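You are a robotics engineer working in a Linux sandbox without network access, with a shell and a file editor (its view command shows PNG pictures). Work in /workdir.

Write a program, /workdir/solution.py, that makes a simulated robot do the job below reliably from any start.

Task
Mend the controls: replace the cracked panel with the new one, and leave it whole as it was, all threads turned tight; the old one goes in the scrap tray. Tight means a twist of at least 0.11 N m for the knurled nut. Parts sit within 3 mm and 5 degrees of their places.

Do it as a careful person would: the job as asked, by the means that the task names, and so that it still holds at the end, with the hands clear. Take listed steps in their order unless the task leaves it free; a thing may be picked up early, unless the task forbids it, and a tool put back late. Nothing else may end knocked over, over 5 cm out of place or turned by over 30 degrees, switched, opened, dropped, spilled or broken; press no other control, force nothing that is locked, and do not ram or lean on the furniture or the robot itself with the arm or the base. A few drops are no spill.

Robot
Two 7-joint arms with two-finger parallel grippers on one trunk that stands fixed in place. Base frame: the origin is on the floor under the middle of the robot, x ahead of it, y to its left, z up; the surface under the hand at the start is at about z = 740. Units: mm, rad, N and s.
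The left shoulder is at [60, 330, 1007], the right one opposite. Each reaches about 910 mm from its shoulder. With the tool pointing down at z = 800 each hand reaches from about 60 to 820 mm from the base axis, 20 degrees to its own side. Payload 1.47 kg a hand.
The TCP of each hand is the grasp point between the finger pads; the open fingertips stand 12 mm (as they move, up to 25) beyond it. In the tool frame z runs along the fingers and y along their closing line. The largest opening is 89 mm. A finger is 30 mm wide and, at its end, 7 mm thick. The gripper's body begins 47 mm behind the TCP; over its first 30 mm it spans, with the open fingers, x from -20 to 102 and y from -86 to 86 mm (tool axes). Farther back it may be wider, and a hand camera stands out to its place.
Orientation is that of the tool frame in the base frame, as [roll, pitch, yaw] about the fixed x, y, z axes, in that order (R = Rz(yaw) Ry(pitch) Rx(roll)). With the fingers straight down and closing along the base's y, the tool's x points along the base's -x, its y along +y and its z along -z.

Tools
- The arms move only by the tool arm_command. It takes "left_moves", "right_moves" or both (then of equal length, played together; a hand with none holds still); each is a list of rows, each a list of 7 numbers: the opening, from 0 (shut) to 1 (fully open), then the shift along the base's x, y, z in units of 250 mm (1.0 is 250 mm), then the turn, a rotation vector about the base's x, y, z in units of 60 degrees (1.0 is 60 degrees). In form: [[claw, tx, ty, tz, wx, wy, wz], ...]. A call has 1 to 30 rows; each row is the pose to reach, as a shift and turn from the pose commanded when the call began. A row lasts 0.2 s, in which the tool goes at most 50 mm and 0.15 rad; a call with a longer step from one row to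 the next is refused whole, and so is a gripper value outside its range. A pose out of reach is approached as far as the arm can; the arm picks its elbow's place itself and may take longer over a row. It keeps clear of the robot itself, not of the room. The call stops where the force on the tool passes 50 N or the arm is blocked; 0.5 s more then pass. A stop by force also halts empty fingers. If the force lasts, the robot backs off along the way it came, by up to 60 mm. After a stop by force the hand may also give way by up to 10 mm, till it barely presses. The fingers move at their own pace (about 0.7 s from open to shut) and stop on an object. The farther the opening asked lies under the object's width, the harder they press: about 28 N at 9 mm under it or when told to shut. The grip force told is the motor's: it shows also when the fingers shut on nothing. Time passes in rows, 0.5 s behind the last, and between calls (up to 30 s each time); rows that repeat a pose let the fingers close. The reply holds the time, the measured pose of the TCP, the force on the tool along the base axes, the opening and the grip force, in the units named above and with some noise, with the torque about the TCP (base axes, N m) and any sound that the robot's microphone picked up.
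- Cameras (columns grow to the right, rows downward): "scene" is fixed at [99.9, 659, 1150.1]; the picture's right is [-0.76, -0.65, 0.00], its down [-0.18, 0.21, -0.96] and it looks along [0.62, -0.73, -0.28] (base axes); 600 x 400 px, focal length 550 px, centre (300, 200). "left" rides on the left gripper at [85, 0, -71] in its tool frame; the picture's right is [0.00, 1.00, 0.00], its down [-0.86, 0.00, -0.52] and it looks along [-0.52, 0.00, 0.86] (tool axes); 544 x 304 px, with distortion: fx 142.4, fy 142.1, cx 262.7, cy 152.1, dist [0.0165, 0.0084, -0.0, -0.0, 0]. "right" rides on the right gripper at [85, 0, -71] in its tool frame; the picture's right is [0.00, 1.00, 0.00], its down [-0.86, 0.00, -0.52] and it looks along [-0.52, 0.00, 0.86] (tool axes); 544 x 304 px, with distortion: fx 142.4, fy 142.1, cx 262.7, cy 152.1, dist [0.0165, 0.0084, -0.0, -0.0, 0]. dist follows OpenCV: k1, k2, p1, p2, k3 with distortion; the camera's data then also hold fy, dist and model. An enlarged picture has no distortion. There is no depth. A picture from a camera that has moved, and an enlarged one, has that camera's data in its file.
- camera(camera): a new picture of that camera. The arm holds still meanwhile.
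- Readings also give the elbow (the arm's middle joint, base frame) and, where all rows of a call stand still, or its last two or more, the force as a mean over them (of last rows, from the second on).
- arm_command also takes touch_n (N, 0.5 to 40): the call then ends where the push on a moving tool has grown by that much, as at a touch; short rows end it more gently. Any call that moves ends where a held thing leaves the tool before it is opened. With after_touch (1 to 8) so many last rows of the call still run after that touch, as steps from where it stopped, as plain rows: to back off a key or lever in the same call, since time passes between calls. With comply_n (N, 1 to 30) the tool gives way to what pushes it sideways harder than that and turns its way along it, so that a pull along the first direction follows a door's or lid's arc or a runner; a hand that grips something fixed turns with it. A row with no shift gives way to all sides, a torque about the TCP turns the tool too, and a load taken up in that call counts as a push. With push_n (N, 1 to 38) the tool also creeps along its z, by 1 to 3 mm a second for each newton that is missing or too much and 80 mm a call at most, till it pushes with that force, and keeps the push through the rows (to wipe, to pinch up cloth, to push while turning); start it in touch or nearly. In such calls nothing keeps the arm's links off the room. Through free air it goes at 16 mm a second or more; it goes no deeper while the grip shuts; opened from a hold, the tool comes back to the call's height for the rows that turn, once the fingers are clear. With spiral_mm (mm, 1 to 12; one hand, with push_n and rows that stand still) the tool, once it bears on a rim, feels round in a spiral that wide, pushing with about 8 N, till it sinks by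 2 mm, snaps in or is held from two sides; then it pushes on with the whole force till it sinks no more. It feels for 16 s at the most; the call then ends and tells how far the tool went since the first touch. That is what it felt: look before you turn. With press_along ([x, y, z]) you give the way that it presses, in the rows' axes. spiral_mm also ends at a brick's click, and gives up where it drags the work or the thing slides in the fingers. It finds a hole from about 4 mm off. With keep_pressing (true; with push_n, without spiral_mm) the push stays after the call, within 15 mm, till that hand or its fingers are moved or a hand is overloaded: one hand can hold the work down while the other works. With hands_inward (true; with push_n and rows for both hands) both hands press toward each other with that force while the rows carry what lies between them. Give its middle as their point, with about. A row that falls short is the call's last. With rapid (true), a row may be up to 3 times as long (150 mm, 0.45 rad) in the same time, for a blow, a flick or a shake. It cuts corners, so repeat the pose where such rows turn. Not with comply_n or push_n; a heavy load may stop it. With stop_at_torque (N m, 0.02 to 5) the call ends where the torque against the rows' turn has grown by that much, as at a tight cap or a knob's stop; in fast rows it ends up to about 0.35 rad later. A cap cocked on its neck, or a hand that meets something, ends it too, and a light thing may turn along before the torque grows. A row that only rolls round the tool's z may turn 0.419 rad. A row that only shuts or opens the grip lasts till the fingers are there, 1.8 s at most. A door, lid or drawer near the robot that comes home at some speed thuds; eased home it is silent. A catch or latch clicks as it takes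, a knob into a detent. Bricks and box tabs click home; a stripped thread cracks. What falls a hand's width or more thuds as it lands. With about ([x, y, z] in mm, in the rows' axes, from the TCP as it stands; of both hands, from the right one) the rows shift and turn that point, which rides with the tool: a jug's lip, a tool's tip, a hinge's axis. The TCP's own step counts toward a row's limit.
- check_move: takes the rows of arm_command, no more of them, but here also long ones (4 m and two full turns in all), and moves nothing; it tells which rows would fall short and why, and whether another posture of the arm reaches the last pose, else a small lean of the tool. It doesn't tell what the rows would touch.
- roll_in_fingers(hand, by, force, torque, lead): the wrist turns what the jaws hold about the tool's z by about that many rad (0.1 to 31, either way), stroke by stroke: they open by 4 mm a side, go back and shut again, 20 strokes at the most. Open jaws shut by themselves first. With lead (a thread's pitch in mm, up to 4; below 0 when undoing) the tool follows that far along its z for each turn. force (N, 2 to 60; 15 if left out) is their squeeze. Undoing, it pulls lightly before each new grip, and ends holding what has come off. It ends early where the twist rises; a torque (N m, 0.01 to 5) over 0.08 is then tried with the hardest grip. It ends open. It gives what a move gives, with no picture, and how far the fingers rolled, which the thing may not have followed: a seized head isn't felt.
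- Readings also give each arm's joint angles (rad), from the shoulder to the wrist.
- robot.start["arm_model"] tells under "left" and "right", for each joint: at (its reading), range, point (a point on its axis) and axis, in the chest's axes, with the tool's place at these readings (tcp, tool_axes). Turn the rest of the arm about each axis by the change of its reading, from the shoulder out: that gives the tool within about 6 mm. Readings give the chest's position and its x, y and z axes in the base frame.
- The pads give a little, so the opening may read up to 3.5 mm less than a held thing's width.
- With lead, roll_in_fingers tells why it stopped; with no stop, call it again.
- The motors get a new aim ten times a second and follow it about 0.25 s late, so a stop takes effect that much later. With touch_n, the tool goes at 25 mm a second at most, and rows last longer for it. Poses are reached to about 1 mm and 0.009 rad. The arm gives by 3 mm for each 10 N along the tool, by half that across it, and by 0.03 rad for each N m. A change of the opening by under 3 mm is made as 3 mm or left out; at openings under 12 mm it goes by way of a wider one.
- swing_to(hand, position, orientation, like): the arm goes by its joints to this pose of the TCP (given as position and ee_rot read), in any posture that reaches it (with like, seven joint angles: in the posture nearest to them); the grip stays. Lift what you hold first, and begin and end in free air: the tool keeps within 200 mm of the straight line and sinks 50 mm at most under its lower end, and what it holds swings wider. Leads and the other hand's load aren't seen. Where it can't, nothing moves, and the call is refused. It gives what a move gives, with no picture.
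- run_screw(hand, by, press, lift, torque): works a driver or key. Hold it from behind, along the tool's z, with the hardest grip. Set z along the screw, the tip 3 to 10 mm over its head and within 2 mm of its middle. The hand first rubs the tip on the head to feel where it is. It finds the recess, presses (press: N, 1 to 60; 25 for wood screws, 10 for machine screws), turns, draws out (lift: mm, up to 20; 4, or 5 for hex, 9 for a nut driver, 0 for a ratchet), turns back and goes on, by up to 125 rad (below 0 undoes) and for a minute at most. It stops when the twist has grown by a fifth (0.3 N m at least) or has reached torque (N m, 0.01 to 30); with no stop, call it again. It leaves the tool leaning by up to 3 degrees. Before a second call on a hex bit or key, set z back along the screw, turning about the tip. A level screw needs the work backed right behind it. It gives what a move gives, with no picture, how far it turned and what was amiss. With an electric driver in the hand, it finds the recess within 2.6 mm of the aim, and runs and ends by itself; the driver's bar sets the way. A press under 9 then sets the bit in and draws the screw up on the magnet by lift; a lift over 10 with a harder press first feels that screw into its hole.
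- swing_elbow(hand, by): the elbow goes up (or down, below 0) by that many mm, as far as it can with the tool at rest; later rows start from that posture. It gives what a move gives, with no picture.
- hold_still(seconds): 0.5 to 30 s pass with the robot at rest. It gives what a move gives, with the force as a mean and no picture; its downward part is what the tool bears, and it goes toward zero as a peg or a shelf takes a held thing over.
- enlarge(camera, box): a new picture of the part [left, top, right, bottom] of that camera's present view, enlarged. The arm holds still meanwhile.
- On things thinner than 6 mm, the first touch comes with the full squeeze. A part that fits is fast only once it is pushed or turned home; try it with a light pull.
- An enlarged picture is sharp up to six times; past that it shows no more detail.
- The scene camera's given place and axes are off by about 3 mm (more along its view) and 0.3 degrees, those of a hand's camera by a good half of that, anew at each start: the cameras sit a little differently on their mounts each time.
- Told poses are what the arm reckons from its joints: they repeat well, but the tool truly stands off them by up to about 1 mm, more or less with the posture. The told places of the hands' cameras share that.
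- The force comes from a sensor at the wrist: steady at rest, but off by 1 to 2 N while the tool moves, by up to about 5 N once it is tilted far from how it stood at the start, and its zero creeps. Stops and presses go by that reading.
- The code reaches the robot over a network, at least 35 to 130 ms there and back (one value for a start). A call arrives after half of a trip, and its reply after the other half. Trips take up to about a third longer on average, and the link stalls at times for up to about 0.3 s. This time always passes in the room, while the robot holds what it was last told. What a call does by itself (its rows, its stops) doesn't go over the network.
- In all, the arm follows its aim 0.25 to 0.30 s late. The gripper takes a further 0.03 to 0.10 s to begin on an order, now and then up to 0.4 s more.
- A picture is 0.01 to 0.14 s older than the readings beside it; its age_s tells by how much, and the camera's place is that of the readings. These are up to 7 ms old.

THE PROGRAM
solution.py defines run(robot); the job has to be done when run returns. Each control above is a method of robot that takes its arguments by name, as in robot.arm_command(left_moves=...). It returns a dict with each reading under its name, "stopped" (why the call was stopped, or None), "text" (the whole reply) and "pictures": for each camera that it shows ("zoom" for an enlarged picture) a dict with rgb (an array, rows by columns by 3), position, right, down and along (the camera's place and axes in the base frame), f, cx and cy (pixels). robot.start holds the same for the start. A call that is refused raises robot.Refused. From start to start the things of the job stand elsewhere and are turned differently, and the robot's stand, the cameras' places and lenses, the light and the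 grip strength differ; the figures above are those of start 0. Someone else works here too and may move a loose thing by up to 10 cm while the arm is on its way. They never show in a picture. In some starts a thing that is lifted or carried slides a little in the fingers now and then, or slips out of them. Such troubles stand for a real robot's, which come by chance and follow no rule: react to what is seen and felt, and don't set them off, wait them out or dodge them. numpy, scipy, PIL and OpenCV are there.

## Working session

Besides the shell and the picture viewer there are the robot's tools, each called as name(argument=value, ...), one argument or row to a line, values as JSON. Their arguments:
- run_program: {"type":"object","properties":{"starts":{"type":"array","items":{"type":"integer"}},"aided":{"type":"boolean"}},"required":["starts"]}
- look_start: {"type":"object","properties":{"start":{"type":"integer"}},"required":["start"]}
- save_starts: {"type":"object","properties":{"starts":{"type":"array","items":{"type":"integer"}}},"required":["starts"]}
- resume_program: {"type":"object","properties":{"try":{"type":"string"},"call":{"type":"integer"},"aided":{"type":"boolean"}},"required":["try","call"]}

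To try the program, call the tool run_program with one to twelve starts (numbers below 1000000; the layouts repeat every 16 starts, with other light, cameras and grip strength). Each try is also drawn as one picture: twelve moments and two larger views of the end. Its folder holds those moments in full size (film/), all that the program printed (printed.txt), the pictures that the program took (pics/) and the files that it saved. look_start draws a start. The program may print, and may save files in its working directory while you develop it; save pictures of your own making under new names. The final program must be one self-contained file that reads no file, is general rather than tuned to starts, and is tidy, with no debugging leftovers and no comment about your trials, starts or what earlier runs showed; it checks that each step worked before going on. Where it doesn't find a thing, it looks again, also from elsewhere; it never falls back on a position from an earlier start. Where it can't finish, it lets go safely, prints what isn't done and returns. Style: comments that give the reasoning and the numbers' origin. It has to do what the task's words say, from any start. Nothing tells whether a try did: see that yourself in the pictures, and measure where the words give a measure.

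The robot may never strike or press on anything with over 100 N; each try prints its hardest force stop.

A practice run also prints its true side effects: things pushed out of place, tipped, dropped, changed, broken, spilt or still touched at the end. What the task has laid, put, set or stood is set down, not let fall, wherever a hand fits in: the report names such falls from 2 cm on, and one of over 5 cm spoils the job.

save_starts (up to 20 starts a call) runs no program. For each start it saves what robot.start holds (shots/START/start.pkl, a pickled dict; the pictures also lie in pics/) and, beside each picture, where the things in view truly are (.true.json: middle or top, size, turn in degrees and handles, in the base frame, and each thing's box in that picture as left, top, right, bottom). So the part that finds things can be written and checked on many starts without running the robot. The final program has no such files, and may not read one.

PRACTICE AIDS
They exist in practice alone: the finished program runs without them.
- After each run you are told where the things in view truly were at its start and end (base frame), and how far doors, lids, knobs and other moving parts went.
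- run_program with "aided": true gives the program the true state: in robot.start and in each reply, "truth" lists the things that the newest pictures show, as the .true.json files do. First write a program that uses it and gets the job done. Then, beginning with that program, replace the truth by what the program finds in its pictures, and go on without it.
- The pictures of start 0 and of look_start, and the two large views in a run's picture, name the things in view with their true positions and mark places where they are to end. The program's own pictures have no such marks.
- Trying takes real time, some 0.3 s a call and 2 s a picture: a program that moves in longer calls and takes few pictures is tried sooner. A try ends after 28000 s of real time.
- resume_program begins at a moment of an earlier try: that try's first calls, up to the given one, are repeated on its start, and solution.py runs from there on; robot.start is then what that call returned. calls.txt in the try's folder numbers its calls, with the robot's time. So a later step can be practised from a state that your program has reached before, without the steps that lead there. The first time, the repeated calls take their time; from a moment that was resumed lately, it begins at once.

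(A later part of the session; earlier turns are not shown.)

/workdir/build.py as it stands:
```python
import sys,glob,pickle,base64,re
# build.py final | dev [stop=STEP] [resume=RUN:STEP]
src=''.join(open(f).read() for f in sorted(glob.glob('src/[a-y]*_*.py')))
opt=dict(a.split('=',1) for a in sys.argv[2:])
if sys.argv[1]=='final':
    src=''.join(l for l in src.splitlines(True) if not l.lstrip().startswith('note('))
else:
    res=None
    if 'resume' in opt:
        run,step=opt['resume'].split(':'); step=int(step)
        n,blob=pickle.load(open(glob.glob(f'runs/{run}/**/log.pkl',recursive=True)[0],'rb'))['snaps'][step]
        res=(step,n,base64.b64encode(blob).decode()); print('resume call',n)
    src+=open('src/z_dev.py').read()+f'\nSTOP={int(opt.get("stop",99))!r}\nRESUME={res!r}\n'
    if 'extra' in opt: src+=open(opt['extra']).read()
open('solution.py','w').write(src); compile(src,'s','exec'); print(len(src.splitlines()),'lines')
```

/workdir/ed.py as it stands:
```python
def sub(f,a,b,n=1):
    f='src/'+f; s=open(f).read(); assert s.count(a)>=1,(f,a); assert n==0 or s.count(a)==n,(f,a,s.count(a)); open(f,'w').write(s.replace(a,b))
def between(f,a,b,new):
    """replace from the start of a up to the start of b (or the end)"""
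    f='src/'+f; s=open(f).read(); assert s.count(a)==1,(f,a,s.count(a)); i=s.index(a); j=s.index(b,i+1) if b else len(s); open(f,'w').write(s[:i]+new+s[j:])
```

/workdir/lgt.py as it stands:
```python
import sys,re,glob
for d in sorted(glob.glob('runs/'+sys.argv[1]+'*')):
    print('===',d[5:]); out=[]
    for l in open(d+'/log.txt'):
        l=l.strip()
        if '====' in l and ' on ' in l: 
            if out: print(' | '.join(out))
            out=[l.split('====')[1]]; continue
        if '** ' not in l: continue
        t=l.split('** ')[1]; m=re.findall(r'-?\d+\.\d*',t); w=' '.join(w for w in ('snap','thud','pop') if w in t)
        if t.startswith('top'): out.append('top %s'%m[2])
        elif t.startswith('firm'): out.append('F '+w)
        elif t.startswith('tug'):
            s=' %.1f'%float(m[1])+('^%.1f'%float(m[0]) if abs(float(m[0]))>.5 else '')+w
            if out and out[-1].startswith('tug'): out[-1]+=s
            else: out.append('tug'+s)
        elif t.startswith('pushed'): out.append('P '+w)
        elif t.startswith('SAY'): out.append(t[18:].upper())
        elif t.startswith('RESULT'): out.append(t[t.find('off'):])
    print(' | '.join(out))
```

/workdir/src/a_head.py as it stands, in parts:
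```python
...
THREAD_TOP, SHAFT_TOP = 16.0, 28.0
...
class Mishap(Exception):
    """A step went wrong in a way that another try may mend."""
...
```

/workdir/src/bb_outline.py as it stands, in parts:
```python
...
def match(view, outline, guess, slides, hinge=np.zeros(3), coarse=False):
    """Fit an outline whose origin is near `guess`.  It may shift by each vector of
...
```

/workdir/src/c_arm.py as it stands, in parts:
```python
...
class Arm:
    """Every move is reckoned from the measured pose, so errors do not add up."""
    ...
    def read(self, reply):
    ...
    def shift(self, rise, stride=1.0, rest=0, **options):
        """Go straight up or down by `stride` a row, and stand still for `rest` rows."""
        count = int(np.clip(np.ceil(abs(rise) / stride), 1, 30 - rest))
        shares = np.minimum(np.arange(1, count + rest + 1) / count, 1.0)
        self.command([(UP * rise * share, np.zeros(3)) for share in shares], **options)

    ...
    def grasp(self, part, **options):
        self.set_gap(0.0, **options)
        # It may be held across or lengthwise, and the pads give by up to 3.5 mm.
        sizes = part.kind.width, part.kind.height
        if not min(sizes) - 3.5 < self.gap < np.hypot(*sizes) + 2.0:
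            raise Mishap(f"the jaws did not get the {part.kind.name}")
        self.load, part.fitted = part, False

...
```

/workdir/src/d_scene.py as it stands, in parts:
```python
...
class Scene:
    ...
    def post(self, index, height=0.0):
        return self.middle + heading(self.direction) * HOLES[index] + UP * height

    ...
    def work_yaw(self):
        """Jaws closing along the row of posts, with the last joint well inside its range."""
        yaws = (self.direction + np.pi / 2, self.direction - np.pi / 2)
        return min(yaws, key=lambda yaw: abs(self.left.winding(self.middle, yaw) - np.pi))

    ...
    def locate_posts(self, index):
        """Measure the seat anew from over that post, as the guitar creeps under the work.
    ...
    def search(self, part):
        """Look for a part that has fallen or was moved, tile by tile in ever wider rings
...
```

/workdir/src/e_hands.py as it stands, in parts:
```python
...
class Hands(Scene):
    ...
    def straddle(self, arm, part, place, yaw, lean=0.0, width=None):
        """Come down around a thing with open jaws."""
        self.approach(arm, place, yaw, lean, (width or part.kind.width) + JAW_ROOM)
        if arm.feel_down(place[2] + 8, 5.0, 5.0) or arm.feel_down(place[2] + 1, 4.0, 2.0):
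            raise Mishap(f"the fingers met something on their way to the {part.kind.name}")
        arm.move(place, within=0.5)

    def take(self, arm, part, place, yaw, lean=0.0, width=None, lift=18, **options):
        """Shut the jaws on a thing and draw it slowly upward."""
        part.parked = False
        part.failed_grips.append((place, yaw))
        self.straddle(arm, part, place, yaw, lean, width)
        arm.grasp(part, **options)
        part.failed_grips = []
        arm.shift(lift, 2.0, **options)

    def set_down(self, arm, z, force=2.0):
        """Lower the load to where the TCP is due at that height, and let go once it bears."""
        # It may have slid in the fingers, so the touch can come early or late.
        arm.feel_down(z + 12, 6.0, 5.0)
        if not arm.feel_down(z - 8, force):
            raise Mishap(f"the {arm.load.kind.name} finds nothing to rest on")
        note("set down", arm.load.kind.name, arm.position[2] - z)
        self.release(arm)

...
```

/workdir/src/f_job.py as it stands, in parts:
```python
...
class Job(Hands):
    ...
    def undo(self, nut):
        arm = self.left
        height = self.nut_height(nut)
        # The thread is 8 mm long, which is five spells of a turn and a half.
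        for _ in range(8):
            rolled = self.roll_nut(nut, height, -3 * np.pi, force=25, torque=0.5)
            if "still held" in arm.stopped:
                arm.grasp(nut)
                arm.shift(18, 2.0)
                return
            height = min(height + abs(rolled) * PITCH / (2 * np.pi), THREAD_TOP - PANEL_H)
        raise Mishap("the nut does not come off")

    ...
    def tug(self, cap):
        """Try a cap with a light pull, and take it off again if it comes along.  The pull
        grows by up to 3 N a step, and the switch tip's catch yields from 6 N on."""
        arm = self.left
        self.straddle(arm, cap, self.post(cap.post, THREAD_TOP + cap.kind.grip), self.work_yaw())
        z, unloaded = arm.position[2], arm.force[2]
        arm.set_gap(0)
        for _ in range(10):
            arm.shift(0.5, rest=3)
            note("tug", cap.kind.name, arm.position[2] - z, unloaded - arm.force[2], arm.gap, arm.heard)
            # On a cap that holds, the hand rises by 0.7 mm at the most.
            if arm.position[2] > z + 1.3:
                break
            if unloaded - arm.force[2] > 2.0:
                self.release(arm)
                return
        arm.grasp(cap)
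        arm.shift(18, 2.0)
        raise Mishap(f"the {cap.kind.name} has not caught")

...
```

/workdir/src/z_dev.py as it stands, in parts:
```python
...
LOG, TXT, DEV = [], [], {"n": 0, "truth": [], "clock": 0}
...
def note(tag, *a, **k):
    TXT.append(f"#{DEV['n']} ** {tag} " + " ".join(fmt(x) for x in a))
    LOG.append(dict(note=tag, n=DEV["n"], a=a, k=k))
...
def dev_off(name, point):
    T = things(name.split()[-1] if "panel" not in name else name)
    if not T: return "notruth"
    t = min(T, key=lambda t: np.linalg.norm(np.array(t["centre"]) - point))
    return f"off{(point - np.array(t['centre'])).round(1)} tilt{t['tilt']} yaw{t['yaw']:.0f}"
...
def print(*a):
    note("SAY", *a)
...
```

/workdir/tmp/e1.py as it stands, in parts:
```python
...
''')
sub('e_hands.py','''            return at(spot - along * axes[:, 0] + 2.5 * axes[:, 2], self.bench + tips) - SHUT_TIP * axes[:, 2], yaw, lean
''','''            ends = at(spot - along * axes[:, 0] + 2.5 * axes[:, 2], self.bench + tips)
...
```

View /workdir/runs/038_start153/film.png

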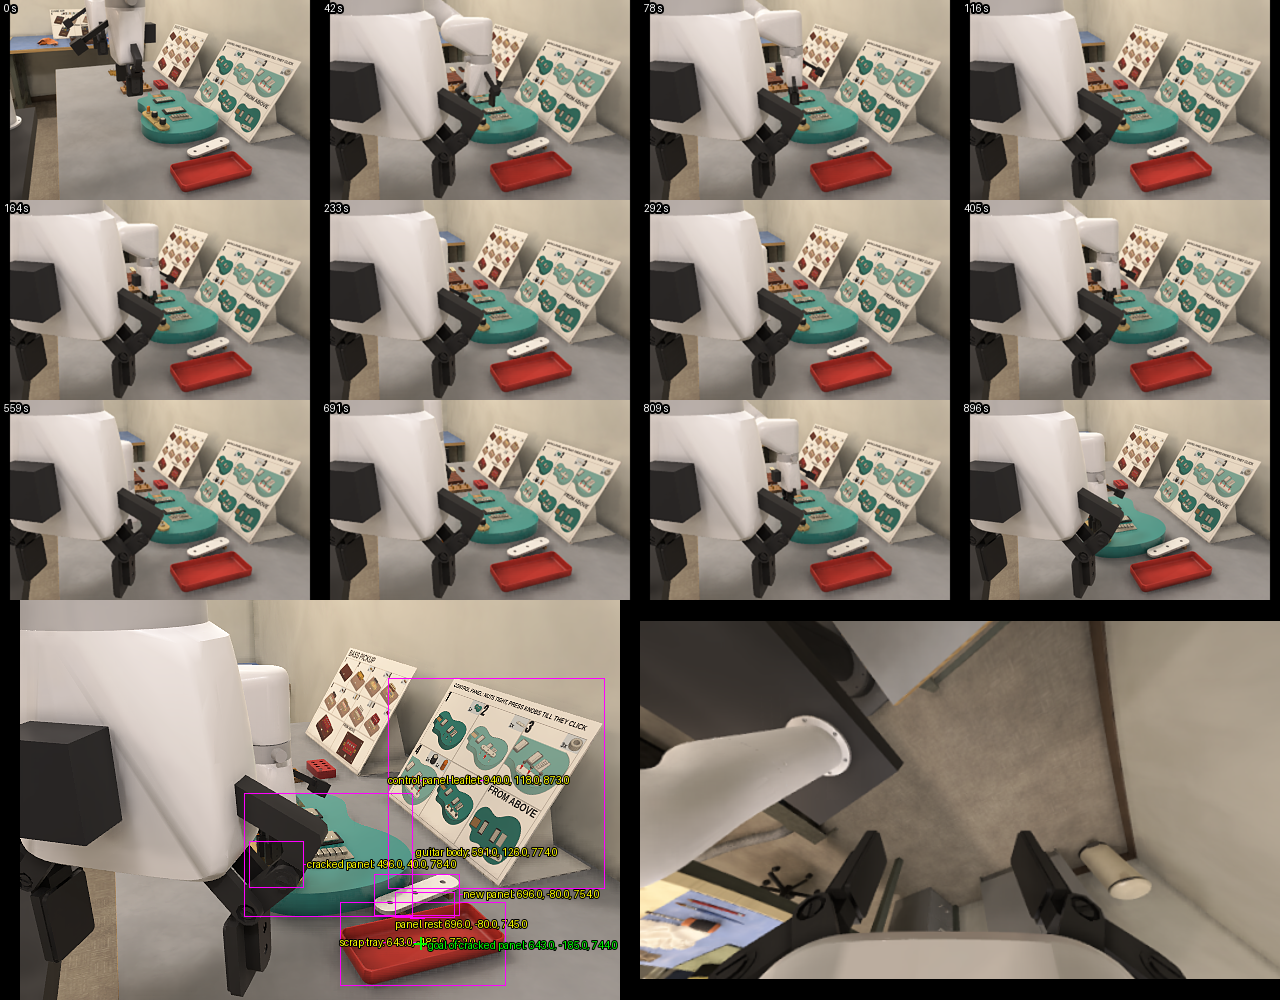

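```bash
cd /workdir && python - <<'EOF'
from ed import *
between('e_hands.py','    def take(self, arm, part','    def set_down(','''    def draw_off(self, arm, part, lift=18, **options):
        """Shut the jaws on a thing and draw it slowly upward.  No load weighs over 1 N; a
        thing that holds fast lifts the guitar's edge at 14 N, and is left where it was."""
        fitted, z, unloaded = part.fitted, arm.position[2], arm.force[2]
        arm.grasp(part, **options)
        part.failed_grips = []
        arm.shift(lift, 2.0, **options)
        note("drawn off", part.kind.name, unloaded - arm.force[2], arm.heard)
        if unloaded - arm.force[2] > 8.0:
            arm.shift(z - arm.position[2], 2.0, **options)
            arm.load, part.fitted = None, fitted
            raise Mishap(f"the {part.kind.name} holds fast")

    def take(self, arm, part, place, yaw, lean=0.0, width=None, **options):
        part.parked = False
        part.failed_grips.append((place, yaw))
        self.straddle(arm, part, place, yaw, lean, width)
        self.draw_off(arm, part, **options)

''')
sub('f_job.py','''                arm.grasp(nut)
                arm.shift(18, 2.0)
''','''                self.draw_off(arm, nut)
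''')
sub('f_job.py','''        arm.grasp(cap)
        arm.shift(18, 2.0)
''','''        self.draw_off(arm, cap)
''')
EOF
cat > t_lift.py <<'EOF'
import glob,pickle,numpy as np,re,collections
# force change over every lift after a grasp, in all dev logs
rows=collections.defaultdict(list)
for d in sorted(glob.glob('runs/0[23]*')):
    try: L=open(d+'/log.txt').read().split('\n')
    except Exception: continue
    A=[l for l in L if re.match(r'#\d+ [\d.]+ (arm_|roll)',l)]
    F=lambda l: float(re.search(r' f=\[(.*?)\]',l).group(1).split()[2])
    for i,l in enumerate(A):
        m=re.search(r'\[ *-?0\. +-?0\. +(18|34)\.\]',l)
        if m and i>2:
            gap=float(re.search(r'gap=([\d.]+)',l).group(1))
            rows[m.group(1)].append((round(F(A[i-2])-F(l),1),d[5:],l.split()[0],gap))
for k,R in rows.items():
    R.sort(); print(k,len(R),R[:4],'\n   ',R[-16:])
EOF
python t_lift.py
```

```text
18 1136 [(-2.0, '037_start152', '#125', 12.0), (-1.4, '037_start152', '#307', 12.0), (-1.3, '037_start148', '#483', 12.0), (-1.1, '037_start147', '#427', 11.9)] 
    [(0.8, '022_start0', '#100', 15.6), (0.8, '025_start102', '#119', 15.5), (0.8, '027_start129', '#134', 12.5), (0.8, '027_start134', '#741', 12.2), (0.9, '025_start110', '#66', 22.8), (1.0, '027_start128', '#249', 15.6), (1.0, '037_start148', '#402', 12.0), (2.5, '020_start4', '#471', 15.7), (3.6, '026_start113', '#320', 21.8), (3.9, '027_start128', '#480', 15.6), (13.7, '038_start153', '#505', 21.6), (15.0, '038_start156', '#484', 21.7), (15.0, '038_start157', '#496', 22.3), (15.1, '038_start155', '#478', 21.6), (15.3, '038_start158', '#458', 21.6), (15.4, '038_start154', '#459', 22.4)]
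34 236 [(-1.0, '025_start110', '#188', 6.1), (-0.3, '024_start7', '#195', 0.0), (-0.1, '032_start146', '#182', 0.0), (0.0, '023_start1', '#311', 42.0)] 
    [(1.1, '023_start1', '#400', 42.0), (1.1, '023_start5', '#242', 9.2), (1.1, '023_start6', '#356', 42.0), (1.1, '023_start7', '#182', 42.2), (1.1, '025_start104', '#354', 41.9), (1.1, '025_start106', '#247', 42.0), (1.1, '032_start100', '#222', 8.1), (1.1, '032_start138', '#209', 42.0), (1.2, '032_start140', '#190', 42.1), (1.3, '022_start4', '#298', 42.0), (1.3, '023_start6', '#188', 42.0), (7.4, '032_start136', '#301', 41.9), (8.5, '025_start110', '#420', 42.2), (8.5, '032_start145', '#428', 42.0), (9.2, '025_start106', '#590', 42.0), (10.8, '032_start142', '#285', 42.0)]
```

```bash
cd /workdir && for x in 032_start136:301 025_start110:420 032_start145:428 025_start106:590 032_start142:285; do d=${x%:*}; n=${x#*:}; echo == $x; awk -v n=$n '{k=substr($1,2)+0} k>=n-9 && k<=n-4 && /\*\*/ || k>=n-2 && k<=n+4' runs/$d/log.txt | cut -c1-210; done
```

```text
== 032_start136:301
#299 1152.0 arm_ l 4 [-0.49 -0.09 -0.43]  p=[611.5  21.3 805.8] yaw=103.9 t=[ 24. -81.] f=[1.2 1.  6.6] gap=53.6  
#300 1153.7 arm_ l 3 [0. 0. 0.] {'comply_n': 2} p=[610.5  21.  808.1] yaw=103.6 t=[ 23. -90.] f=[ 1.6 -0.5  2.3] gap=41.9  
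#301 1157.7 arm_ l 17 [ 0.  0. 34.] {'comply_n': 2} p=[609.7  21.3 840.6] yaw=103.5 t=[ 23. -90.] f=[ 0.3  0.2 -0.8] gap=41.9  
#302 1159.3 arm_ l 5 [ 0.    0.   16.17]  p=[610.1  21.2 856.4] yaw=103.6 t=[ 20. -82.] f=[ 0.9  0.1 -0.4] gap=41.9  
#303 1161.2 arm_ l 6 [-30.97  23.59   0.37]  p=[579.1  45.1 856.9] yaw=98.6 t=[ 10. -90.] f=[ 0.5  0.  -0.5] gap=41.9  
#304 enlarge {'camera': 'left', 'box': [90, 65, 436, 258]}
#304 ** holes in hand [-0.12 -0.31 -2.65] 0.192 0.705
#305 1163.8 arm_ l 5 [  0.14   0.07 -16.48]  p=[579.1  45.4 840.9] yaw=98.5 t=[ 15. -97.] f=[ 0.7 -0.2 -0.5] gap=41.9  
== 025_start110:420
#418 1384.6 arm_ l 4 [-0.12 -0.02 -0.51]  p=[542.5  27.1 805.2] yaw=120.9 t=[ 133. -225.] f=[-2.4  1.4  7.6] gap=53.2  
#419 1386.3 arm_ l 3 [0. 0. 0.] {'comply_n': 2} p=[543.   27.9 807.1] yaw=120.9 t=[ 133. -225.] f=[0.8 0.1 0. ] gap=42.2  
#420 1390.3 arm_ l 17 [ 0.  0. 34.] {'comply_n': 2} p=[542.7  27.4 840.6] yaw=121.0 t=[ 133. -225.] f=[-0.7  0.2 -0.9] gap=42.2  
#421 1392.0 arm_ l 5 [ 0.    0.   16.28]  p=[543.   27.2 857.3] yaw=121.0 t=[ 130. -216.] f=[-0.7 -0.4 -1.5] gap=42.2  
#422 1394.0 arm_ l 7 [-12.54  58.5   -0.42]  p=[530.4  85.8 856.8] yaw=98.6 t=[  36. -258.] f=[-0.2 -0.1 -1. ] gap=42.2  
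#423 enlarge {'camera': 'left', 'box': [94, 87, 434, 277]}
#423 ** holes in hand [-0.83  0.16  1.22] -0.216 0.730
#424 1396.5 arm_ l 5 [  0.81  -0.36 -18.31]  p=[531.3  85.6 838.6] yaw=98.7 t=[  44. -255.] f=[-0.8  0.  -1.4] gap=42.2  
== 032_start145:428
#426 1430.8 arm_ l 4 [-0.59  0.11 -0.71]  p=[610.6  71.9 806.2] yaw=94.8 t=[  9. -85.] f=[1.1 0.4 6.5] gap=53.6  
#427 1432.7 arm_ l 3 [0. 0. 0.] {'comply_n': 2} p=[609.4  72.5 808. ] yaw=94.4 t=[ 13. -83.] f=[-0.2  1.   1.6] gap=42.0  
#428 1436.8 arm_ l 17 [ 0.  0. 34.] {'comply_n': 2} p=[608.9  73.2 840.6] yaw=94.4 t=[ 10. -83.] f=[-0.2  0.4 -2. ] gap=42.0  
#429 1438.5 arm_ l 5 [ 0.    0.   16.18]  p=[609.   72.5 856.8] yaw=94.5 t=[  1. -87.] f=[-0.2  0.4 -2. ] gap=42.0  
#430 1440.4 arm_ l 6 [-29.78  25.83  -0.02]  p=[579.4  98.3 856.4] yaw=98.2 t=[ 16. -85.] f=[-0.3  0.5 -1.9] gap=42.0  
#431 enlarge {'camera': 'left', 'box': [91, 65, 437, 258]}
#431 ** holes in hand [ 0.98  0.12 -2.3 ] -0.122 0.714
#432 1443.0 arm_ l 5 [ -1.16  -0.13 -16.3 ]  p=[578.2  98.8 840.3] yaw=98.2 t=[ 16. -85.] f=[-0.3  0.5 -1.7] gap=42.0  
== 025_start106:590
#588 1506.3 arm_ l 4 [-0.32  0.42 -0.68]  p=[528.1 141.1 805.7] yaw=107.5 t=[ 5. -1.] f=[ 2.5 -2.9  8.9] gap=53.6  
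#589 1507.8 arm_ l 3 [0. 0. 0.] {'comply_n': 2} p=[526.8 142.8 805.9] yaw=107.6 t=[0. 5.] f=[1. 0. 3.] gap=42.0  
#590 1511.8 arm_ l 17 [ 0.  0. 34.] {'comply_n': 2} p=[526.  142.5 839.1] yaw=107.5 t=[-2.  7.] f=[ 0.2 -0.1 -0.3] gap=42.0  
#591 1513.4 arm_ l 5 [ 0.    0.   17.88]  p=[526.3 143.1 856.8] yaw=107.5 t=[-4. -5.] f=[ 0.2 -0.2 -0.2] gap=42.0  
#592 1515.0 arm_ l 5 [-5.78  0.36  0.18]  p=[520.1 143.5 857.4] yaw=97.0 t=[3. 3.] f=[ 0.3 -0.3 -0.1] gap=42.0  
#593 enlarge {'camera': 'left', 'box': [18, 0, 499, 269]}
#593 ** holes in hand [  1.07 -10.21  -0.96] -0.378 0.527
#594 1517.2 arm_ l 4 [-0.25 10.1  -0.42]  p=[520.3 153.6 856.5] yaw=96.5 t=[3. 4.] f=[ 0.3 -0.2  0. ] gap=42.0  
== 032_start142:285
#283 1110.9 arm_ l 4 [-1.21 -0.39 -1.47]  p=[564.5  71.1 806. ] yaw=97.6 t=[ 15. -86.] f=[1.8 3.4 9.2] gap=54.0  
#284 1112.5 arm_ l 3 [0. 0. 0.] {'comply_n': 2} p=[562.3  70.9 808.4] yaw=97.6 t=[ 16. -85.] f=[1.2 0.4 2.3] gap=42.0  
#285 1116.5 arm_ l 17 [ 0.  0. 34.] {'comply_n': 2} p=[561.   71.5 841. ] yaw=97.6 t=[ 16. -85.] f=[-0.1  0.4 -1.6] gap=42.0  
#286 1118.1 arm_ l 5 [ 0.    0.   16.28]  p=[561.1  71.1 856.7] yaw=97.6 t=[  8. -87.] f=[ 0.3  0.6 -1.1] gap=42.0  
#287 1119.9 arm_ l 6 [-31.78  28.62   0.58]  p=[529.  100.2 857.2] yaw=97.6 t=[  8. -89.] f=[ 0.   0.7 -1.1] gap=42.0  
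#288 enlarge {'camera': 'left', 'box': [92, 65, 428, 253]}
#288 ** holes in hand [ 0.23  0.   -2.57] -0.368 0.676
#289 1122.3 arm_ l 5 [  0.1   -0.62 -16.33]  p=[529.3  99.2 841.3] yaw=97.6 t=[ 17. -83.] f=[-0.1  0.7 -1.1] gap=42.0  
```

```bash
cd /workdir && python - <<'EOF'
from ed import *
between('e_hands.py','    def draw_off(self','    def take(self','''    def draw_off(self, arm, part, lift=18, **options):
        """Shut the jaws on a thing and draw it slowly upward.  No load weighs over 1 N; a
        thing that holds fast lifts the guitar's edge with 14 N, and is left where it was."""
        fitted, z = part.fitted, arm.position[2]
        arm.grasp(part, **options)
        part.failed_grips = []
        arm.shift(lift, 2.0, **options)
        note("drawn off", part.kind.name, arm.force[2], arm.heard)
        if arm.force[2] < -8.0:
            arm.shift(z - arm.position[2], 2.0, **options)
            arm.load, part.fitted = None, fitted
            raise Mishap(f"the {part.kind.name} holds fast")

''')
EOF
sed -i 's/round(F(A\[i-2\])-F(l),1)/round(-F(l),1)/' t_lift.py; python t_lift.py
cat > x_press.py <<'EOF'

# dev: caps off and on again; the first pushes are left out, and a tug is made to fail on a latched cap
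_press = Arm.press
def _weak(self, force, **k):
    if force >= 20 and DEV.get("weak", 0) > 0:
        DEV["weak"] -= 1
        self.heard = ""
        return
    _press(self, force, **k)
Arm.press = _weak
_tug = Job.tug
def _false(self, cap):
    if DEV.pop("false", 0):
        self.straddle(self.left, cap, self.post(cap.post, THREAD_TOP + cap.kind.grip), self.work_yaw())
        self.draw_off(self.left, cap)
        raise Mishap("false alarm")
    _tug(self, cap)
Job.tug = _false
def _steps(self):
    out = [("prepare", self.prepare)]
    def setv(v):
        DEV["weak"], DEV["false"] = max(v, 0), v < 0
    def show(cap):
        self.locate_posts(cap.post)
        note("RESULT", cap.kind.name, dev_off(cap.kind.name, self.post(cap.post, THREAD_TOP + cap.kind.height / 2)))
    for v, i in ((-1, 1), (-1, 0), (-1, 2), (1, 2)):
        cap = self.caps[i]
        out += [("off", partial(self.remove, cap)), ("set", partial(setv, v)), (f"on {cap.kind.name} skip {v}", partial(self.fit_cap, cap)), ("show", partial(show, cap))]
    return out
Job.steps = _steps
EOF
python build.py dev extra=x_press.py
```

```text
18 1136 [(-1.4, '020_start3', '#680', 22.1), (-1.4, '027_start128', '#986', 12.3), (-1.3, '026_start115', '#1093', 12.0), (-1.3, '027_start134', '#657', 22.0)] 
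    [(1.5, '020_start4', '#374', 22.9), (1.5, '027_start128', '#151', 12.3), (1.5, '027_start128', '#249', 15.6), (1.5, '027_start132', '#779', 16.6), (1.5, '037_start147', '#719', 22.7), (1.7, '027_start132', '#889', 15.7), (1.7, '037_start147', '#682', 11.9), (1.8, '020_start4', '#607', 15.9), (1.8, '037_start147', '#734', 22.7), (1.9, '037_start147', '#663', 11.9), (14.4, '038_start153', '#505', 21.6), (14.7, '038_start154', '#459', 22.4), (15.0, '038_start155', '#478', 21.6), (15.0, '038_start156', '#484', 21.7), (15.1, '038_start157', '#496', 22.3), (15.4, '038_start158', '#458', 21.6)]
34 236 [(-1.1, '024_start7', '#195', 0.0), (-1.1, '025_start7', '#213', 0.0), (-0.9, '032_start146', '#355', 42.0), (-0.8, '024_start7', '#283', 8.2)] 
    [(1.4, '032_start138', '#308', 42.0), (1.4, '032_start140', '#282', 42.1), (1.4, '032_start140', '#307', 42.1), (1.5, '023_start0', '#180', 42.0), (1.5, '025_start109', '#218', 42.2), (1.6, '021_start13', '#208', 42.2), (1.6, '025_start103', '#262', 42.0), (1.6, '032_start142', '#285', 42.0), (1.7, '022_start0', '#259', 42.4), (1.7, '032_start145', '#398', 42.0), (1.8, '022_start0', '#199', 42.0), (1.9, '022_start0', '#230', 42.4), (1.9, '023_start0', '#244', 42.4), (2.0, '032_start145', '#428', 42.0), (2.2, '025_start110', '#220', 42.2), (2.4, '025_start110', '#257', 42.2)]
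1659 lines
```

run_program(
  starts=[159,160,161,162,163,164],
  aided=true,
)

```text
start 159: the program ran to its end; ended at 602 s after 341 calls; force stops 0; side effects: none; picture: runs/039_start159/film.png
truly, at the start (base frame, mm): new panel middle [524.0, -140.0, 754.0], turned 5.0 degrees; knurled nut middle [521.0, 101.0, 791.0], turned -90.0 degrees; switch tip middle [521.0, 101.0, 806.0], turned -90.0 degrees; knurled nut middle [528.0, 51.0, 791.0], turned -90.0 degrees; black knob middle [528.0, 51.0, 805.0], turned -90.0 degrees; knurled nut middle [537.0, -8.0, 791.0], turned -90.0 degrees; black knob middle [537.0, -8.0, 805.0], turned -90.0 degrees; cracked panel middle [529.0, 45.0, 784.0], turned -82.0 degrees; scrap tray top [593.0, -235.0, 744.0], turned -90.0 degrees; panel rest middle [524.0, -140.0, 745.0], turned 5.0 degrees; guitar body middle [622.0, 132.0, 774.0], turned -90.0 degrees; scrap tray middle [593.0, -235.0, 752.0], turned -90.0 degrees; gold pole piece middle [519.0, 452.0, 759.0], turned -90.0 degrees; gold pole piece middle [555.0, 452.0, 759.0], turned -90.0 degrees; gold pole piece middle [591.0, 452.0, 759.0], turned -90.0 degrees; silver pole piece middle [519.0, 488.0, 759.0], turned -90.0 degrees
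truly, at the end (base frame, mm): new panel middle [524.0, -140.0, 754.0], turned 5.0 degrees; knurled nut middle [518.0, 97.0, 791.0], turned -90.0 degrees; switch tip middle [518.0, 97.0, 806.0], turned -96.0 degrees; knurled nut middle [526.0, 47.0, 791.0], turned -90.0 degrees; black knob middle [526.0, 47.0, 805.0], turned -103.0 degrees; knurled nut middle [534.0, -12.0, 791.0], turned -90.0 degrees; black knob middle [534.0, -12.0, 805.0], turned -104.0 degrees; cracked panel middle [526.0, 41.0, 784.0], turned -82.0 degrees; scrap tray top [593.0, -235.0, 744.0], turned -90.0 degrees; guitar body middle [620.0, 128.0, 774.0], turned -90.0 degrees; panel rest middle [524.0, -140.0, 745.0], turned 5.0 degrees; scrap tray middle [593.0, -235.0, 752.0], turned -90.0 degrees; gold pole piece middle [519.0, 452.0, 759.0], turned -90.0 degrees; gold pole piece middle [555.0, 452.0, 759.0], turned -90.0 degrees; gold pole piece middle [591.0, 452.0, 759.0], turned -90.0 degrees; gold pole piece middle [627.0, 452.0, 759.0], turned -90.0 degrees
DEV done 16 341 3 mishaps

start 160: the program ran to its end; ended at 563 s after 330 calls; force stops 0; side effects: none; picture: runs/039_start160/film.png
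truly, at the start (base frame, mm): new panel middle [618.0, -87.0, 754.0], turned -9.0 degrees; knurled nut middle [571.0, 151.0, 791.0], turned -90.0 degrees; switch tip middle [571.0, 151.0, 806.0], turned -90.0 degrees; black knob middle [578.0, 101.0, 805.0], turned -90.0 degrees; black knob middle [586.0, 42.0, 805.0], turned -90.0 degrees; cracked panel middle [579.0, 95.0, 784.0], turned -82.0 degrees; scrap tray top [643.0, -185.0, 744.0], turned -90.0 degrees; panel rest middle [618.0, -87.0, 745.0], turned -9.0 degrees; scrap tray middle [643.0, -185.0, 752.0], turned -90.0 degrees; guitar body middle [672.0, 182.0, 774.0], turned -90.0 degrees
truly, at the end (base frame, mm): new panel middle [618.0, -87.0, 754.0], turned -9.0 degrees; knurled nut middle [568.0, 153.0, 791.0], turned -91.0 degrees; switch tip middle [568.0, 153.0, 806.0], turned -99.0 degrees; knurled nut middle [574.0, 103.0, 791.0], turned -91.0 degrees; black knob middle [574.0, 103.0, 805.0], turned -104.0 degrees; knurled nut middle [582.0, 43.0, 791.0], turned -91.0 degrees; black knob middle [582.0, 43.0, 805.0], turned -105.0 degrees; cracked panel middle [575.0, 97.0, 784.0], turned -83.0 degrees; scrap tray top [643.0, -185.0, 744.0], turned -90.0 degrees; guitar body middle [670.0, 182.0, 774.0], turned -91.0 degrees; panel rest middle [618.0, -87.0, 745.0], turned -9.0 degrees; gold pole piece middle [569.0, 502.0, 759.0], turned -90.0 degrees; scrap tray middle [643.0, -185.0, 752.0], turned -90.0 degrees; gold pole piece middle [605.0, 502.0, 759.0], turned -90.0 degrees; gold pole piece middle [641.0, 502.0, 759.0], turned -90.0 degrees; control panel leaflet middle [944.0, 106.0, 873.0], turned -92.0 degrees
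DEV done 16 330 3 mishaps

start 161: the program ran to its end; ended at 598 s after 340 calls; force stops 0; side effects: none; picture: runs/039_start161/film.png
truly, at the start (base frame, mm): new panel middle [590.0, -61.0, 754.0], turned -1.0 degrees; knurled nut middle [571.0, 151.0, 791.0], turned -90.0 degrees; switch tip middle [571.0, 151.0, 806.0], turned -90.0 degrees; black knob middle [578.0, 101.0, 805.0], turned -90.0 degrees; knurled nut middle [586.0, 42.0, 791.0], turned -90.0 degrees; black knob middle [586.0, 42.0, 805.0], turned -90.0 degrees; cracked panel middle [579.0, 95.0, 784.0], turned -82.0 degrees; scrap tray top [643.0, -185.0, 744.0], turned -90.0 degrees; gold pole piece middle [569.0, 502.0, 759.0], turned -90.0 degrees; gold pole piece middle [605.0, 502.0, 759.0], turned -90.0 degrees; gold pole piece middle [641.0, 502.0, 759.0], turned -90.0 degrees; panel rest middle [590.0, -61.0, 745.0], turned -1.0 degrees; guitar body middle [672.0, 182.0, 774.0], turned -90.0 degrees; gold pole piece middle [677.0, 502.0, 759.0], turned -90.0 degrees; silver pole piece middle [569.0, 538.0, 759.0], turned -90.0 degrees; silver pole piece middle [605.0, 538.0, 759.0], turned -90.0 degrees
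truly, at the end (base frame, mm): new panel middle [590.0, -61.0, 754.0], turned -1.0 degrees; knurled nut middle [569.0, 145.0, 791.0], turned -89.0 degrees; switch tip middle [569.0, 145.0, 806.0], turned -97.0 degrees; knurled nut middle [577.0, 96.0, 791.0], turned -89.0 degrees; black knob middle [577.0, 96.0, 805.0], turned -103.0 degrees; knurled nut middle [585.0, 37.0, 791.0], turned -89.0 degrees; black knob middle [585.0, 37.0, 805.0], turned -104.0 degrees; cracked panel middle [577.0, 90.0, 784.0], turned -82.0 degrees; scrap tray top [643.0, -185.0, 744.0], turned -90.0 degrees; guitar body middle [670.0, 177.0, 774.0], turned -90.0 degrees; panel rest middle [590.0, -61.0, 745.0], turned -1.0 degrees; scrap tray middle [643.0, -185.0, 752.0], turned -90.0 degrees; control panel leaflet middle [941.0, 73.0, 873.0], turned -93.0 degrees; gold pole piece middle [569.0, 502.0, 759.0], turned -90.0 degrees; gold pole piece middle [605.0, 502.0, 759.0], turned -90.0 degrees; gold pole piece middle [641.0, 502.0, 759.0], turned -90.0 degrees
DEV done 16 340 3 mishaps

start 162: the program ran to its end; ended at 598 s after 356 calls; force stops 0; side effects: none; picture: runs/039_start162/film.png
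truly, at the start (base frame, mm): new panel middle [542.0, -113.0, 754.0], turned -4.0 degrees; knurled nut middle [521.0, 101.0, 791.0], turned -90.0 degrees; switch tip middle [521.0, 101.0, 806.0], turned -90.0 degrees; black knob middle [528.0, 51.0, 805.0], turned -90.0 degrees; black knob middle [537.0, -8.0, 805.0], turned -90.0 degrees; cracked panel middle [529.0, 45.0, 784.0], turned -82.0 degrees; scrap tray top [593.0, -235.0, 744.0], turned -90.0 degrees; guitar body middle [622.0, 132.0, 774.0], turned -90.0 degrees; panel rest middle [542.0, -113.0, 745.0], turned -4.0 degrees; scrap tray middle [593.0, -235.0, 752.0], turned -90.0 degrees; gold pole piece middle [519.0, 452.0, 759.0], turned -90.0 degrees; gold pole piece middle [555.0, 452.0, 759.0], turned -90.0 degrees; gold pole piece middle [591.0, 452.0, 759.0], turned -90.0 degrees; silver pole piece middle [519.0, 488.0, 759.0], turned -90.0 degrees
truly, at the end (base frame, mm): new panel middle [542.0, -113.0, 754.0], turned -4.0 degrees; knurled nut middle [518.0, 101.0, 791.0], turned -91.0 degrees; switch tip middle [518.0, 101.0, 806.0], turned -101.0 degrees; knurled nut middle [524.0, 52.0, 791.0], turned -91.0 degrees; black knob middle [524.0, 52.0, 805.0], turned -104.0 degrees; knurled nut middle [532.0, -8.0, 791.0], turned -91.0 degrees; black knob middle [532.0, -8.0, 805.0], turned -104.0 degrees; cracked panel middle [525.0, 46.0, 784.0], turned -83.0 degrees; scrap tray top [593.0, -235.0, 744.0], turned -90.0 degrees; guitar body middle [619.0, 131.0, 774.0], turned -91.0 degrees; panel rest middle [542.0, -113.0, 745.0], turned -4.0 degrees; control panel leaflet middle [880.0, 56.0, 873.0], turned -90.0 degrees; scrap tray middle [593.0, -235.0, 752.0], turned -90.0 degrees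; gold pole piece middle [519.0, 452.0, 759.0], turned -90.0 degrees; gold pole piece middle [555.0, 452.0, 759.0], turned -90.0 degrees; gold pole piece middle [591.0, 452.0, 759.0], turned -90.0 degrees
DEV done 16 356 3 mishaps

start 163: the program ran to its end; ended at 639 s after 354 calls; force stops 0; side effects: none; picture: runs/039_start163/film.png
truly, at the start (base frame, mm): new panel middle [579.0, -22.0, 754.0], turned 4.0 degrees; knurled nut middle [571.0, 201.0, 791.0], turned -90.0 degrees; switch tip middle [571.0, 201.0, 806.0], turned -90.0 degrees; knurled nut middle [578.0, 151.0, 791.0], turned -90.0 degrees; black knob middle [578.0, 151.0, 805.0], turned -90.0 degrees; knurled nut middle [586.0, 92.0, 791.0], turned -90.0 degrees; black knob middle [586.0, 92.0, 805.0], turned -90.0 degrees; cracked panel middle [579.0, 145.0, 784.0], turned -82.0 degrees; scrap tray top [643.0, -135.0, 744.0], turned -90.0 degrees; panel rest middle [579.0, -22.0, 745.0], turned 4.0 degrees; guitar body middle [672.0, 232.0, 774.0], turned -90.0 degrees; scrap tray middle [643.0, -135.0, 752.0], turned -90.0 degrees
truly, at the end (base frame, mm): new panel middle [579.0, -22.0, 754.0], turned 4.0 degrees; knurled nut middle [569.0, 203.0, 791.0], turned -91.0 degrees; switch tip middle [569.0, 203.0, 806.0], turned -95.0 degrees; knurled nut middle [575.0, 154.0, 791.0], turned -91.0 degrees; black knob middle [575.0, 154.0, 805.0], turned -101.0 degrees; knurled nut middle [583.0, 94.0, 791.0], turned -91.0 degrees; black knob middle [583.0, 94.0, 805.0], turned -104.0 degrees; cracked panel middle [576.0, 148.0, 784.0], turned -83.0 degrees; scrap tray top [643.0, -135.0, 744.0], turned -90.0 degrees; guitar body middle [670.0, 233.0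, 774.0], turned -91.0 degrees; panel rest middle [579.0, -22.0, 745.0], turned 4.0 degrees; gold pole piece middle [569.0, 552.0, 759.0], turned -90.0 degrees; gold pole piece middle [605.0, 552.0, 759.0], turned -90.0 degrees; scrap tray middle [643.0, -135.0, 752.0], turned -90.0 degrees; gold pole piece middle [641.0, 552.0, 759.0], turned -90.0 degrees; control panel leaflet middle [947.0, 178.0, 873.0], turned -91.0 degrees
DEV done 16 354 3 mishaps

start 164: the program ran to its end; ended at 648 s after 379 calls; force stops 0; side effects: none; picture: runs/039_start164/film.png
truly, at the start (base frame, mm): new panel middle [604.0, -26.0, 754.0], turned -13.0 degrees; knurled nut middle [621.0, 201.0, 791.0], turned -90.0 degrees; switch tip middle [621.0, 201.0, 806.0], turned -90.0 degrees; knurled nut middle [628.0, 151.0, 791.0], turned -90.0 degrees; black knob middle [628.0, 151.0, 805.0], turned -90.0 degrees; knurled nut middle [636.0, 92.0, 791.0], turned -90.0 degrees; black knob middle [636.0, 92.0, 805.0], turned -90.0 degrees; cracked panel middle [629.0, 145.0, 784.0], turned -82.0 degrees; scrap tray top [693.0, -135.0, 744.0], turned -90.0 degrees; panel rest middle [604.0, -26.0, 745.0], turned -13.0 degrees; scrap tray middle [693.0, -135.0, 752.0], turned -90.0 degrees; gold pole piece middle [619.0, 552.0, 759.0], turned -90.0 degrees; guitar body middle [722.0, 232.0, 774.0], turned -90.0 degrees; gold pole piece middle [655.0, 552.0, 759.0], turned -90.0 degrees; silver pole piece middle [619.0, 588.0, 759.0], turned -90.0 degrees; gold pole piece middle [691.0, 552.0, 759.0], turned -90.0 degrees
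truly, at the end (base frame, mm): new panel middle [604.0, -26.0, 754.0], turned -13.0 degrees; knurled nut middle [619.0, 197.0, 791.0], turned -90.0 degrees; switch tip middle [619.0, 197.0, 806.0], turned -103.0 degrees; knurled nut middle [626.0, 147.0, 791.0], turned -90.0 degrees; black knob middle [626.0, 147.0, 805.0], turned -104.0 degrees; knurled nut middle [634.0, 88.0, 791.0], turned -90.0 degrees; black knob middle [634.0, 88.0, 805.0], turned -103.0 degrees; cracked panel middle [627.0, 141.0, 784.0], turned -82.0 degrees; scrap tray top [693.0, -135.0, 744.0], turned -90.0 degrees; guitar body middle [720.0, 228.0, 774.0], turned -90.0 degrees; panel rest middle [604.0, -26.0, 745.0], turned -13.0 degrees; scrap tray middle [693.0, -135.0, 752.0], turned -90.0 degrees; gold pole piece middle [619.0, 552.0, 759.0], turned -90.0 degrees; gold pole piece middle [655.0, 552.0, 759.0], turned -90.0 degrees; control panel leaflet middle [995.0, 134.0, 873.0], turned -91.0 degrees; gold pole piece middle [691.0, 552.0, 759.0], turned -90.0 degrees
DEV done 16 379 4 mishaps
```

```bash
cd /workdir && python lgt.py 039 | cut -c1-250; grep -h "drawn off knob" runs/039*/log.txt | cut -c1-60 | tr '\n' ';'; echo; python build.py final && python chk.py; cp solution.py old/solution_040.py; grep -n "FIRM_PUSH" solution.py; sed -n '/def feel_top/,/def put_on_posts/p;/def tug/,/def finish/p' solution.py
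```

```text
=== 039_start159
 3 on knob skip -1 | P snap | THE KNOB HOLDS FAST. | top 0.13 | F  | tug -0.3 0.2 3.2 | top 0.23 | off[ 0.7 -0.2  0.1] tilt0 yaw-103
 7 on knob skip -1 | P snap | THE KNOB HOLDS FAST. | top -0.07 | F  | tug -0.6 2.2 | top 0.03 | off[ 1.1 -0.9  0.1] tilt0 yaw-104
 11 on switch tip skip -1 | P snap | FALSE ALARM. | P snap | tug 0.2 3.6 | top -0.17 | off[ 0.7 -0.5  0.6] tilt0 yaw-95
 15 on switch tip skip 1 | P  | top 4.83 | F snap | tug 1.9 2.9 | top -0.27 | off[ 1.7 -0.6  0.6] tilt0 yaw-96
=== 039_start160
 3 on knob skip -1 | P snap | THE KNOB HOLDS FAST. | top -0.28 | F  | tug -0.1 2.5 | top -0.48 | off[0.9 0.9 0.4] tilt0 yaw-103
 7 on knob skip -1 | P snap | THE KNOB HOLDS FAST. | top -0.48 | F  | tug 0.2^0.7 0.3^0.7 0.0^0.7 0.9^0.7 0.9^0.7 2.4^0.7 | top -0.48 | off[1.1 1.2 0.4] tilt0 yaw-104
 11 on switch tip skip -1 | P snap | FALSE ALARM. | P snap | tug 0.1 3.0 | top -0.68 | off[1.1 0.5 0.9] tilt1 yaw-100
 15 on switch tip skip 1 | P  | top 4.32 | F snap | tug 2.1 | top -0.58 | off[0.9 0.8 0.9] tilt0 yaw-99
=== 039_start161
 3 on knob skip -1 | P snap | THE KNOB HOLDS FAST. | top -0.28 | F  | tug -0.5 0.0 0.0 1.7 1.7 3.3 | top -0.28 | off[ 0.8 -0.8  0.2] tilt0 yaw-104
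 7 on knob skip -1 | P snap | THE KNOB HOLDS FAST. | top -0.38 | F  | tug -0.3 2.0 2.9 | top -0.38 | off[ 1.  -0.9  0.2] tilt0 yaw-104
 11 on switch tip skip -1 | P snap | FALSE ALARM. | P snap | tug 0.0 2.1 | top -0.78 | off[ 1.  -0.7  0.7] tilt1 yaw-96
 15 on switch tip skip 1 | P  | top 4.42 | F snap | tug -0.1 0.0 0.0 1.8 1.8 3.4 | top -0.68 | off[0.9 0.2 0.7] tilt1 yaw-97
=== 039_start162
 3 on knob skip -1 | P snap | THE KNOB HOLDS FAST. | top -0.47 | F  | tug -0.3 2.6 | top -0.67 | off[-1.5 -1.  -0.3] tilt0 yaw-103
 7 on knob skip -1 | P snap | THE KNOB HOLDS FAST. | top -0.67 | F  | tug 0.2 -0.2 1.6 1.7 2.8 | top -0.77 | off[-1.6 -0.7 -0.3] tilt0 yaw-104
 11 on switch tip skip -1 | P snap | FALSE ALARM. | P snap | tug -0.1 2.4 | top -0.37 | off[-1.3 -1.1  0.2] tilt1 yaw-99
 15 on switch tip skip 1 | P  | top 4.53 | F snap | tug 0.0 0.0 0.9 0.6 2.9 | top -0.57 | off[-1.5 -0.   0.2] tilt0 yaw-101
=== 039_start163
 3 on knob skip -1 | P snap | THE KNOB HOLDS FAST. | top -0.08 | F  | tug -0.9 -0.9 1.2 1.1 3.1 | top -0.38 | off[-0.5  0.6 -0.2] tilt0 yaw-101
 7 on knob skip -1 | P snap | THE KNOB HOLDS FAST. | top -0.08 | F  | tug -0.4 -0.2 1.3 1.2 3.1 | top -0.28 | off[ 0.2  0.8 -0.2] tilt0 yaw-104
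 11 on switch tip skip -1 | P snap | FALSE ALARM. | P snap | tug 0.0 3.0 | top -0.38 | off[0.2 0.9 0.3] tilt1 yaw-94
 15 on switch tip skip 1 | P  | top 4.72 | F snap | tug -0.1 2.8 | top -0.38 | off[-0.2  0.7  0.3] tilt1 yaw-95
=== 039_start164
 3 on knob skip -1 | P snap | THE KNOB HOLDS FAST. | top -0.38 | F  | tug 1.9 2.8 | top -0.38 | off[ 0.4 -1.6  0.3] tilt0 yaw-104
 7 on knob skip -1 | P snap | THE KNOB HOLDS FAST. | top -0.18 | F  | tug -0.1 0.1 0.2 2.9 | top -0.28 | off[ 1.1 -0.9  0.3] tilt0 yaw-103
 11 on switch tip skip -1 | THE JAWS DID NOT GET THE SWITCH TIP. | P snap | FALSE ALARM. | P snap | tug 0.0^1.0 0.2^1.0 2.6^1.0 | top -0.48 | off[ 0.1 -1.2  0.8] tilt0 yaw-102
 15 on switch tip skip 1 | P  | top 4.52 | F snap | tug 0.2 2.4 | top -0.38 | off[ 0.1 -1.3  0.8] tilt1 yaw-103
#50 ** drawn off knob -0.300 pop;#69 ** drawn off knob -0.100 ;#86 ** drawn off knob -15.60 ;#123 ** drawn off knob -0.400 pop;#141 ** drawn off knob -0.300 ;#159 ** drawn off knob -14.80 ;#55 ** drawn off knob -0.200 pop;#72 ** drawn off knob 0.200 ;#88 ** drawn off knob -15.20 ;#124 ** drawn off knob -0.200 pop;#139 ** drawn off knob -0.100 ;#163 ** drawn off knob -14.50 ;#59 ** drawn off knob -0.100 pop;#74 ** drawn off knob -0.300 ;#95 ** drawn off knob -15.50 ;#134 ** drawn off knob 0.100 pop;#148 ** drawn off knob 0.000 ;#165 ** drawn off knob -14.30 ;#52 ** drawn off knob -0.100 pop;#68 ** drawn off knob -0.100 ;#87 ** drawn off knob -15.60 ;#127 ** drawn off knob -0.500 pop;#143 ** drawn off knob -0.300 ;#161 ** drawn off knob -14.60 ;#51 ** drawn off knob -0.200 pop;#67 ** drawn off knob -0.200 ;#88 ** drawn off knob -14.70 ;#132 ** drawn off knob -0.100 pop;#148 ** drawn off knob 0.000 ;#171 ** drawn off knob -14.90 ;#58 ** drawn off knob -0.300 pop;#77 ** drawn off knob -0.300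 ;#96 ** drawn off knob -14.80 ;#133 ** drawn off knob -0.100 pop;#151 ** drawn off knob -0.200 ;#170 ** drawn off knob -15.10 ;
1518 lines
undefined []
unused top ['run']
unknown attrs []
long lines []
36:FIRM_PUSH = 28.0                      # about twice what makes a cap click home
1352:            self.left.press(FIRM_PUSH, comply_n=2)
1464:            arm.press(FIRM_PUSH, comply_n=2)
    def feel_top(self, part, top):
        """Set the shut fingertips on a fitted part, and tell by how much it stands too high."""
        arm, due = self.left, top + UP * tip_length(0)
        arm.set_gap(0)
        arm.move(self.overhead(due), self.work_yaw(), within=0.8)
        if not arm.feel_down(due[2] - 4, 3.0) or arm.position[2] > due[2] + 12:
            part.fitted = False
            raise Mishap(f"the {part.kind.name} is not in its place")
        return arm.position[2] - due[2]

    def press_home(self, part, top):
        """The pads can slide under a push, so the fingertips check it and finish it.
        They give way sideways, or a tall cap jams on its shaft."""
        for _ in range(3):
            if self.feel_top(part, top) < 1.0:
                self.rise(self.left)
                return
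            self.left.press(FIRM_PUSH, comply_n=2)
        raise Mishap(f"the {part.kind.name} does not go home")

    def put_on_posts(self, panel):
    def tug(self, cap):
        """Try a cap with a light pull, and take it off again if it comes along.  The pull
        grows by up to 3 N a step, and the switch tip's catch yields from 6 N on."""
        arm = self.left
        self.straddle(arm, cap, self.post(cap.post, THREAD_TOP + cap.kind.grip), self.work_yaw())
        z, unloaded = arm.position[2], arm.force[2]
        arm.set_gap(0)
        for _ in range(10):
            arm.shift(0.5, rest=3)
            # On a cap that holds, the hand rises by 0.7 mm at the most.
            if arm.position[2] > z + 1.3:
                break
            if unloaded - arm.force[2] > 2.0:
                self.release(arm)
                return
        self.draw_off(arm, cap)
        raise Mishap(f"the {cap.kind.name} has not caught")

    def fit_cap(self, cap):
        """Caps click home at about 15 N.  A knob that has not clicked stands less than a
        millimetre too high, so its height alone proves nothing."""
        arm, clicked = self.left, False
        if cap.fitted:
            self.locate_posts(cap.post)
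        else:
            self.put_on_post(cap, 8.0)
            arm.press(20, comply_n=2)
            clicked = "snap" in arm.heard
            self.release(arm)
        top = self.post(cap.post, THREAD_TOP + cap.kind.height)
        if not clicked:
            self.feel_top(cap, top)
            arm.press(FIRM_PUSH, comply_n=2)
            self.rise(arm)
        self.tug(cap)
        self.press_home(cap, top)

    def finish(self):
```

```bash
cd /workdir && python - <<'EOF'
from ed import *
sub('f_job.py','''the hand rises by 0.7 mm at the most.
            if arm.position[2] > z + 1.3:''','''the hand's joints give by up to 1 mm.
            if arm.position[2] > z + 1.6:''')
EOF
python build.py final && python chk.py; cp solution.py old/solution_040.py
```

```text
1518 lines
undefined []
unused top ['run']
unknown attrs []
long lines []
```

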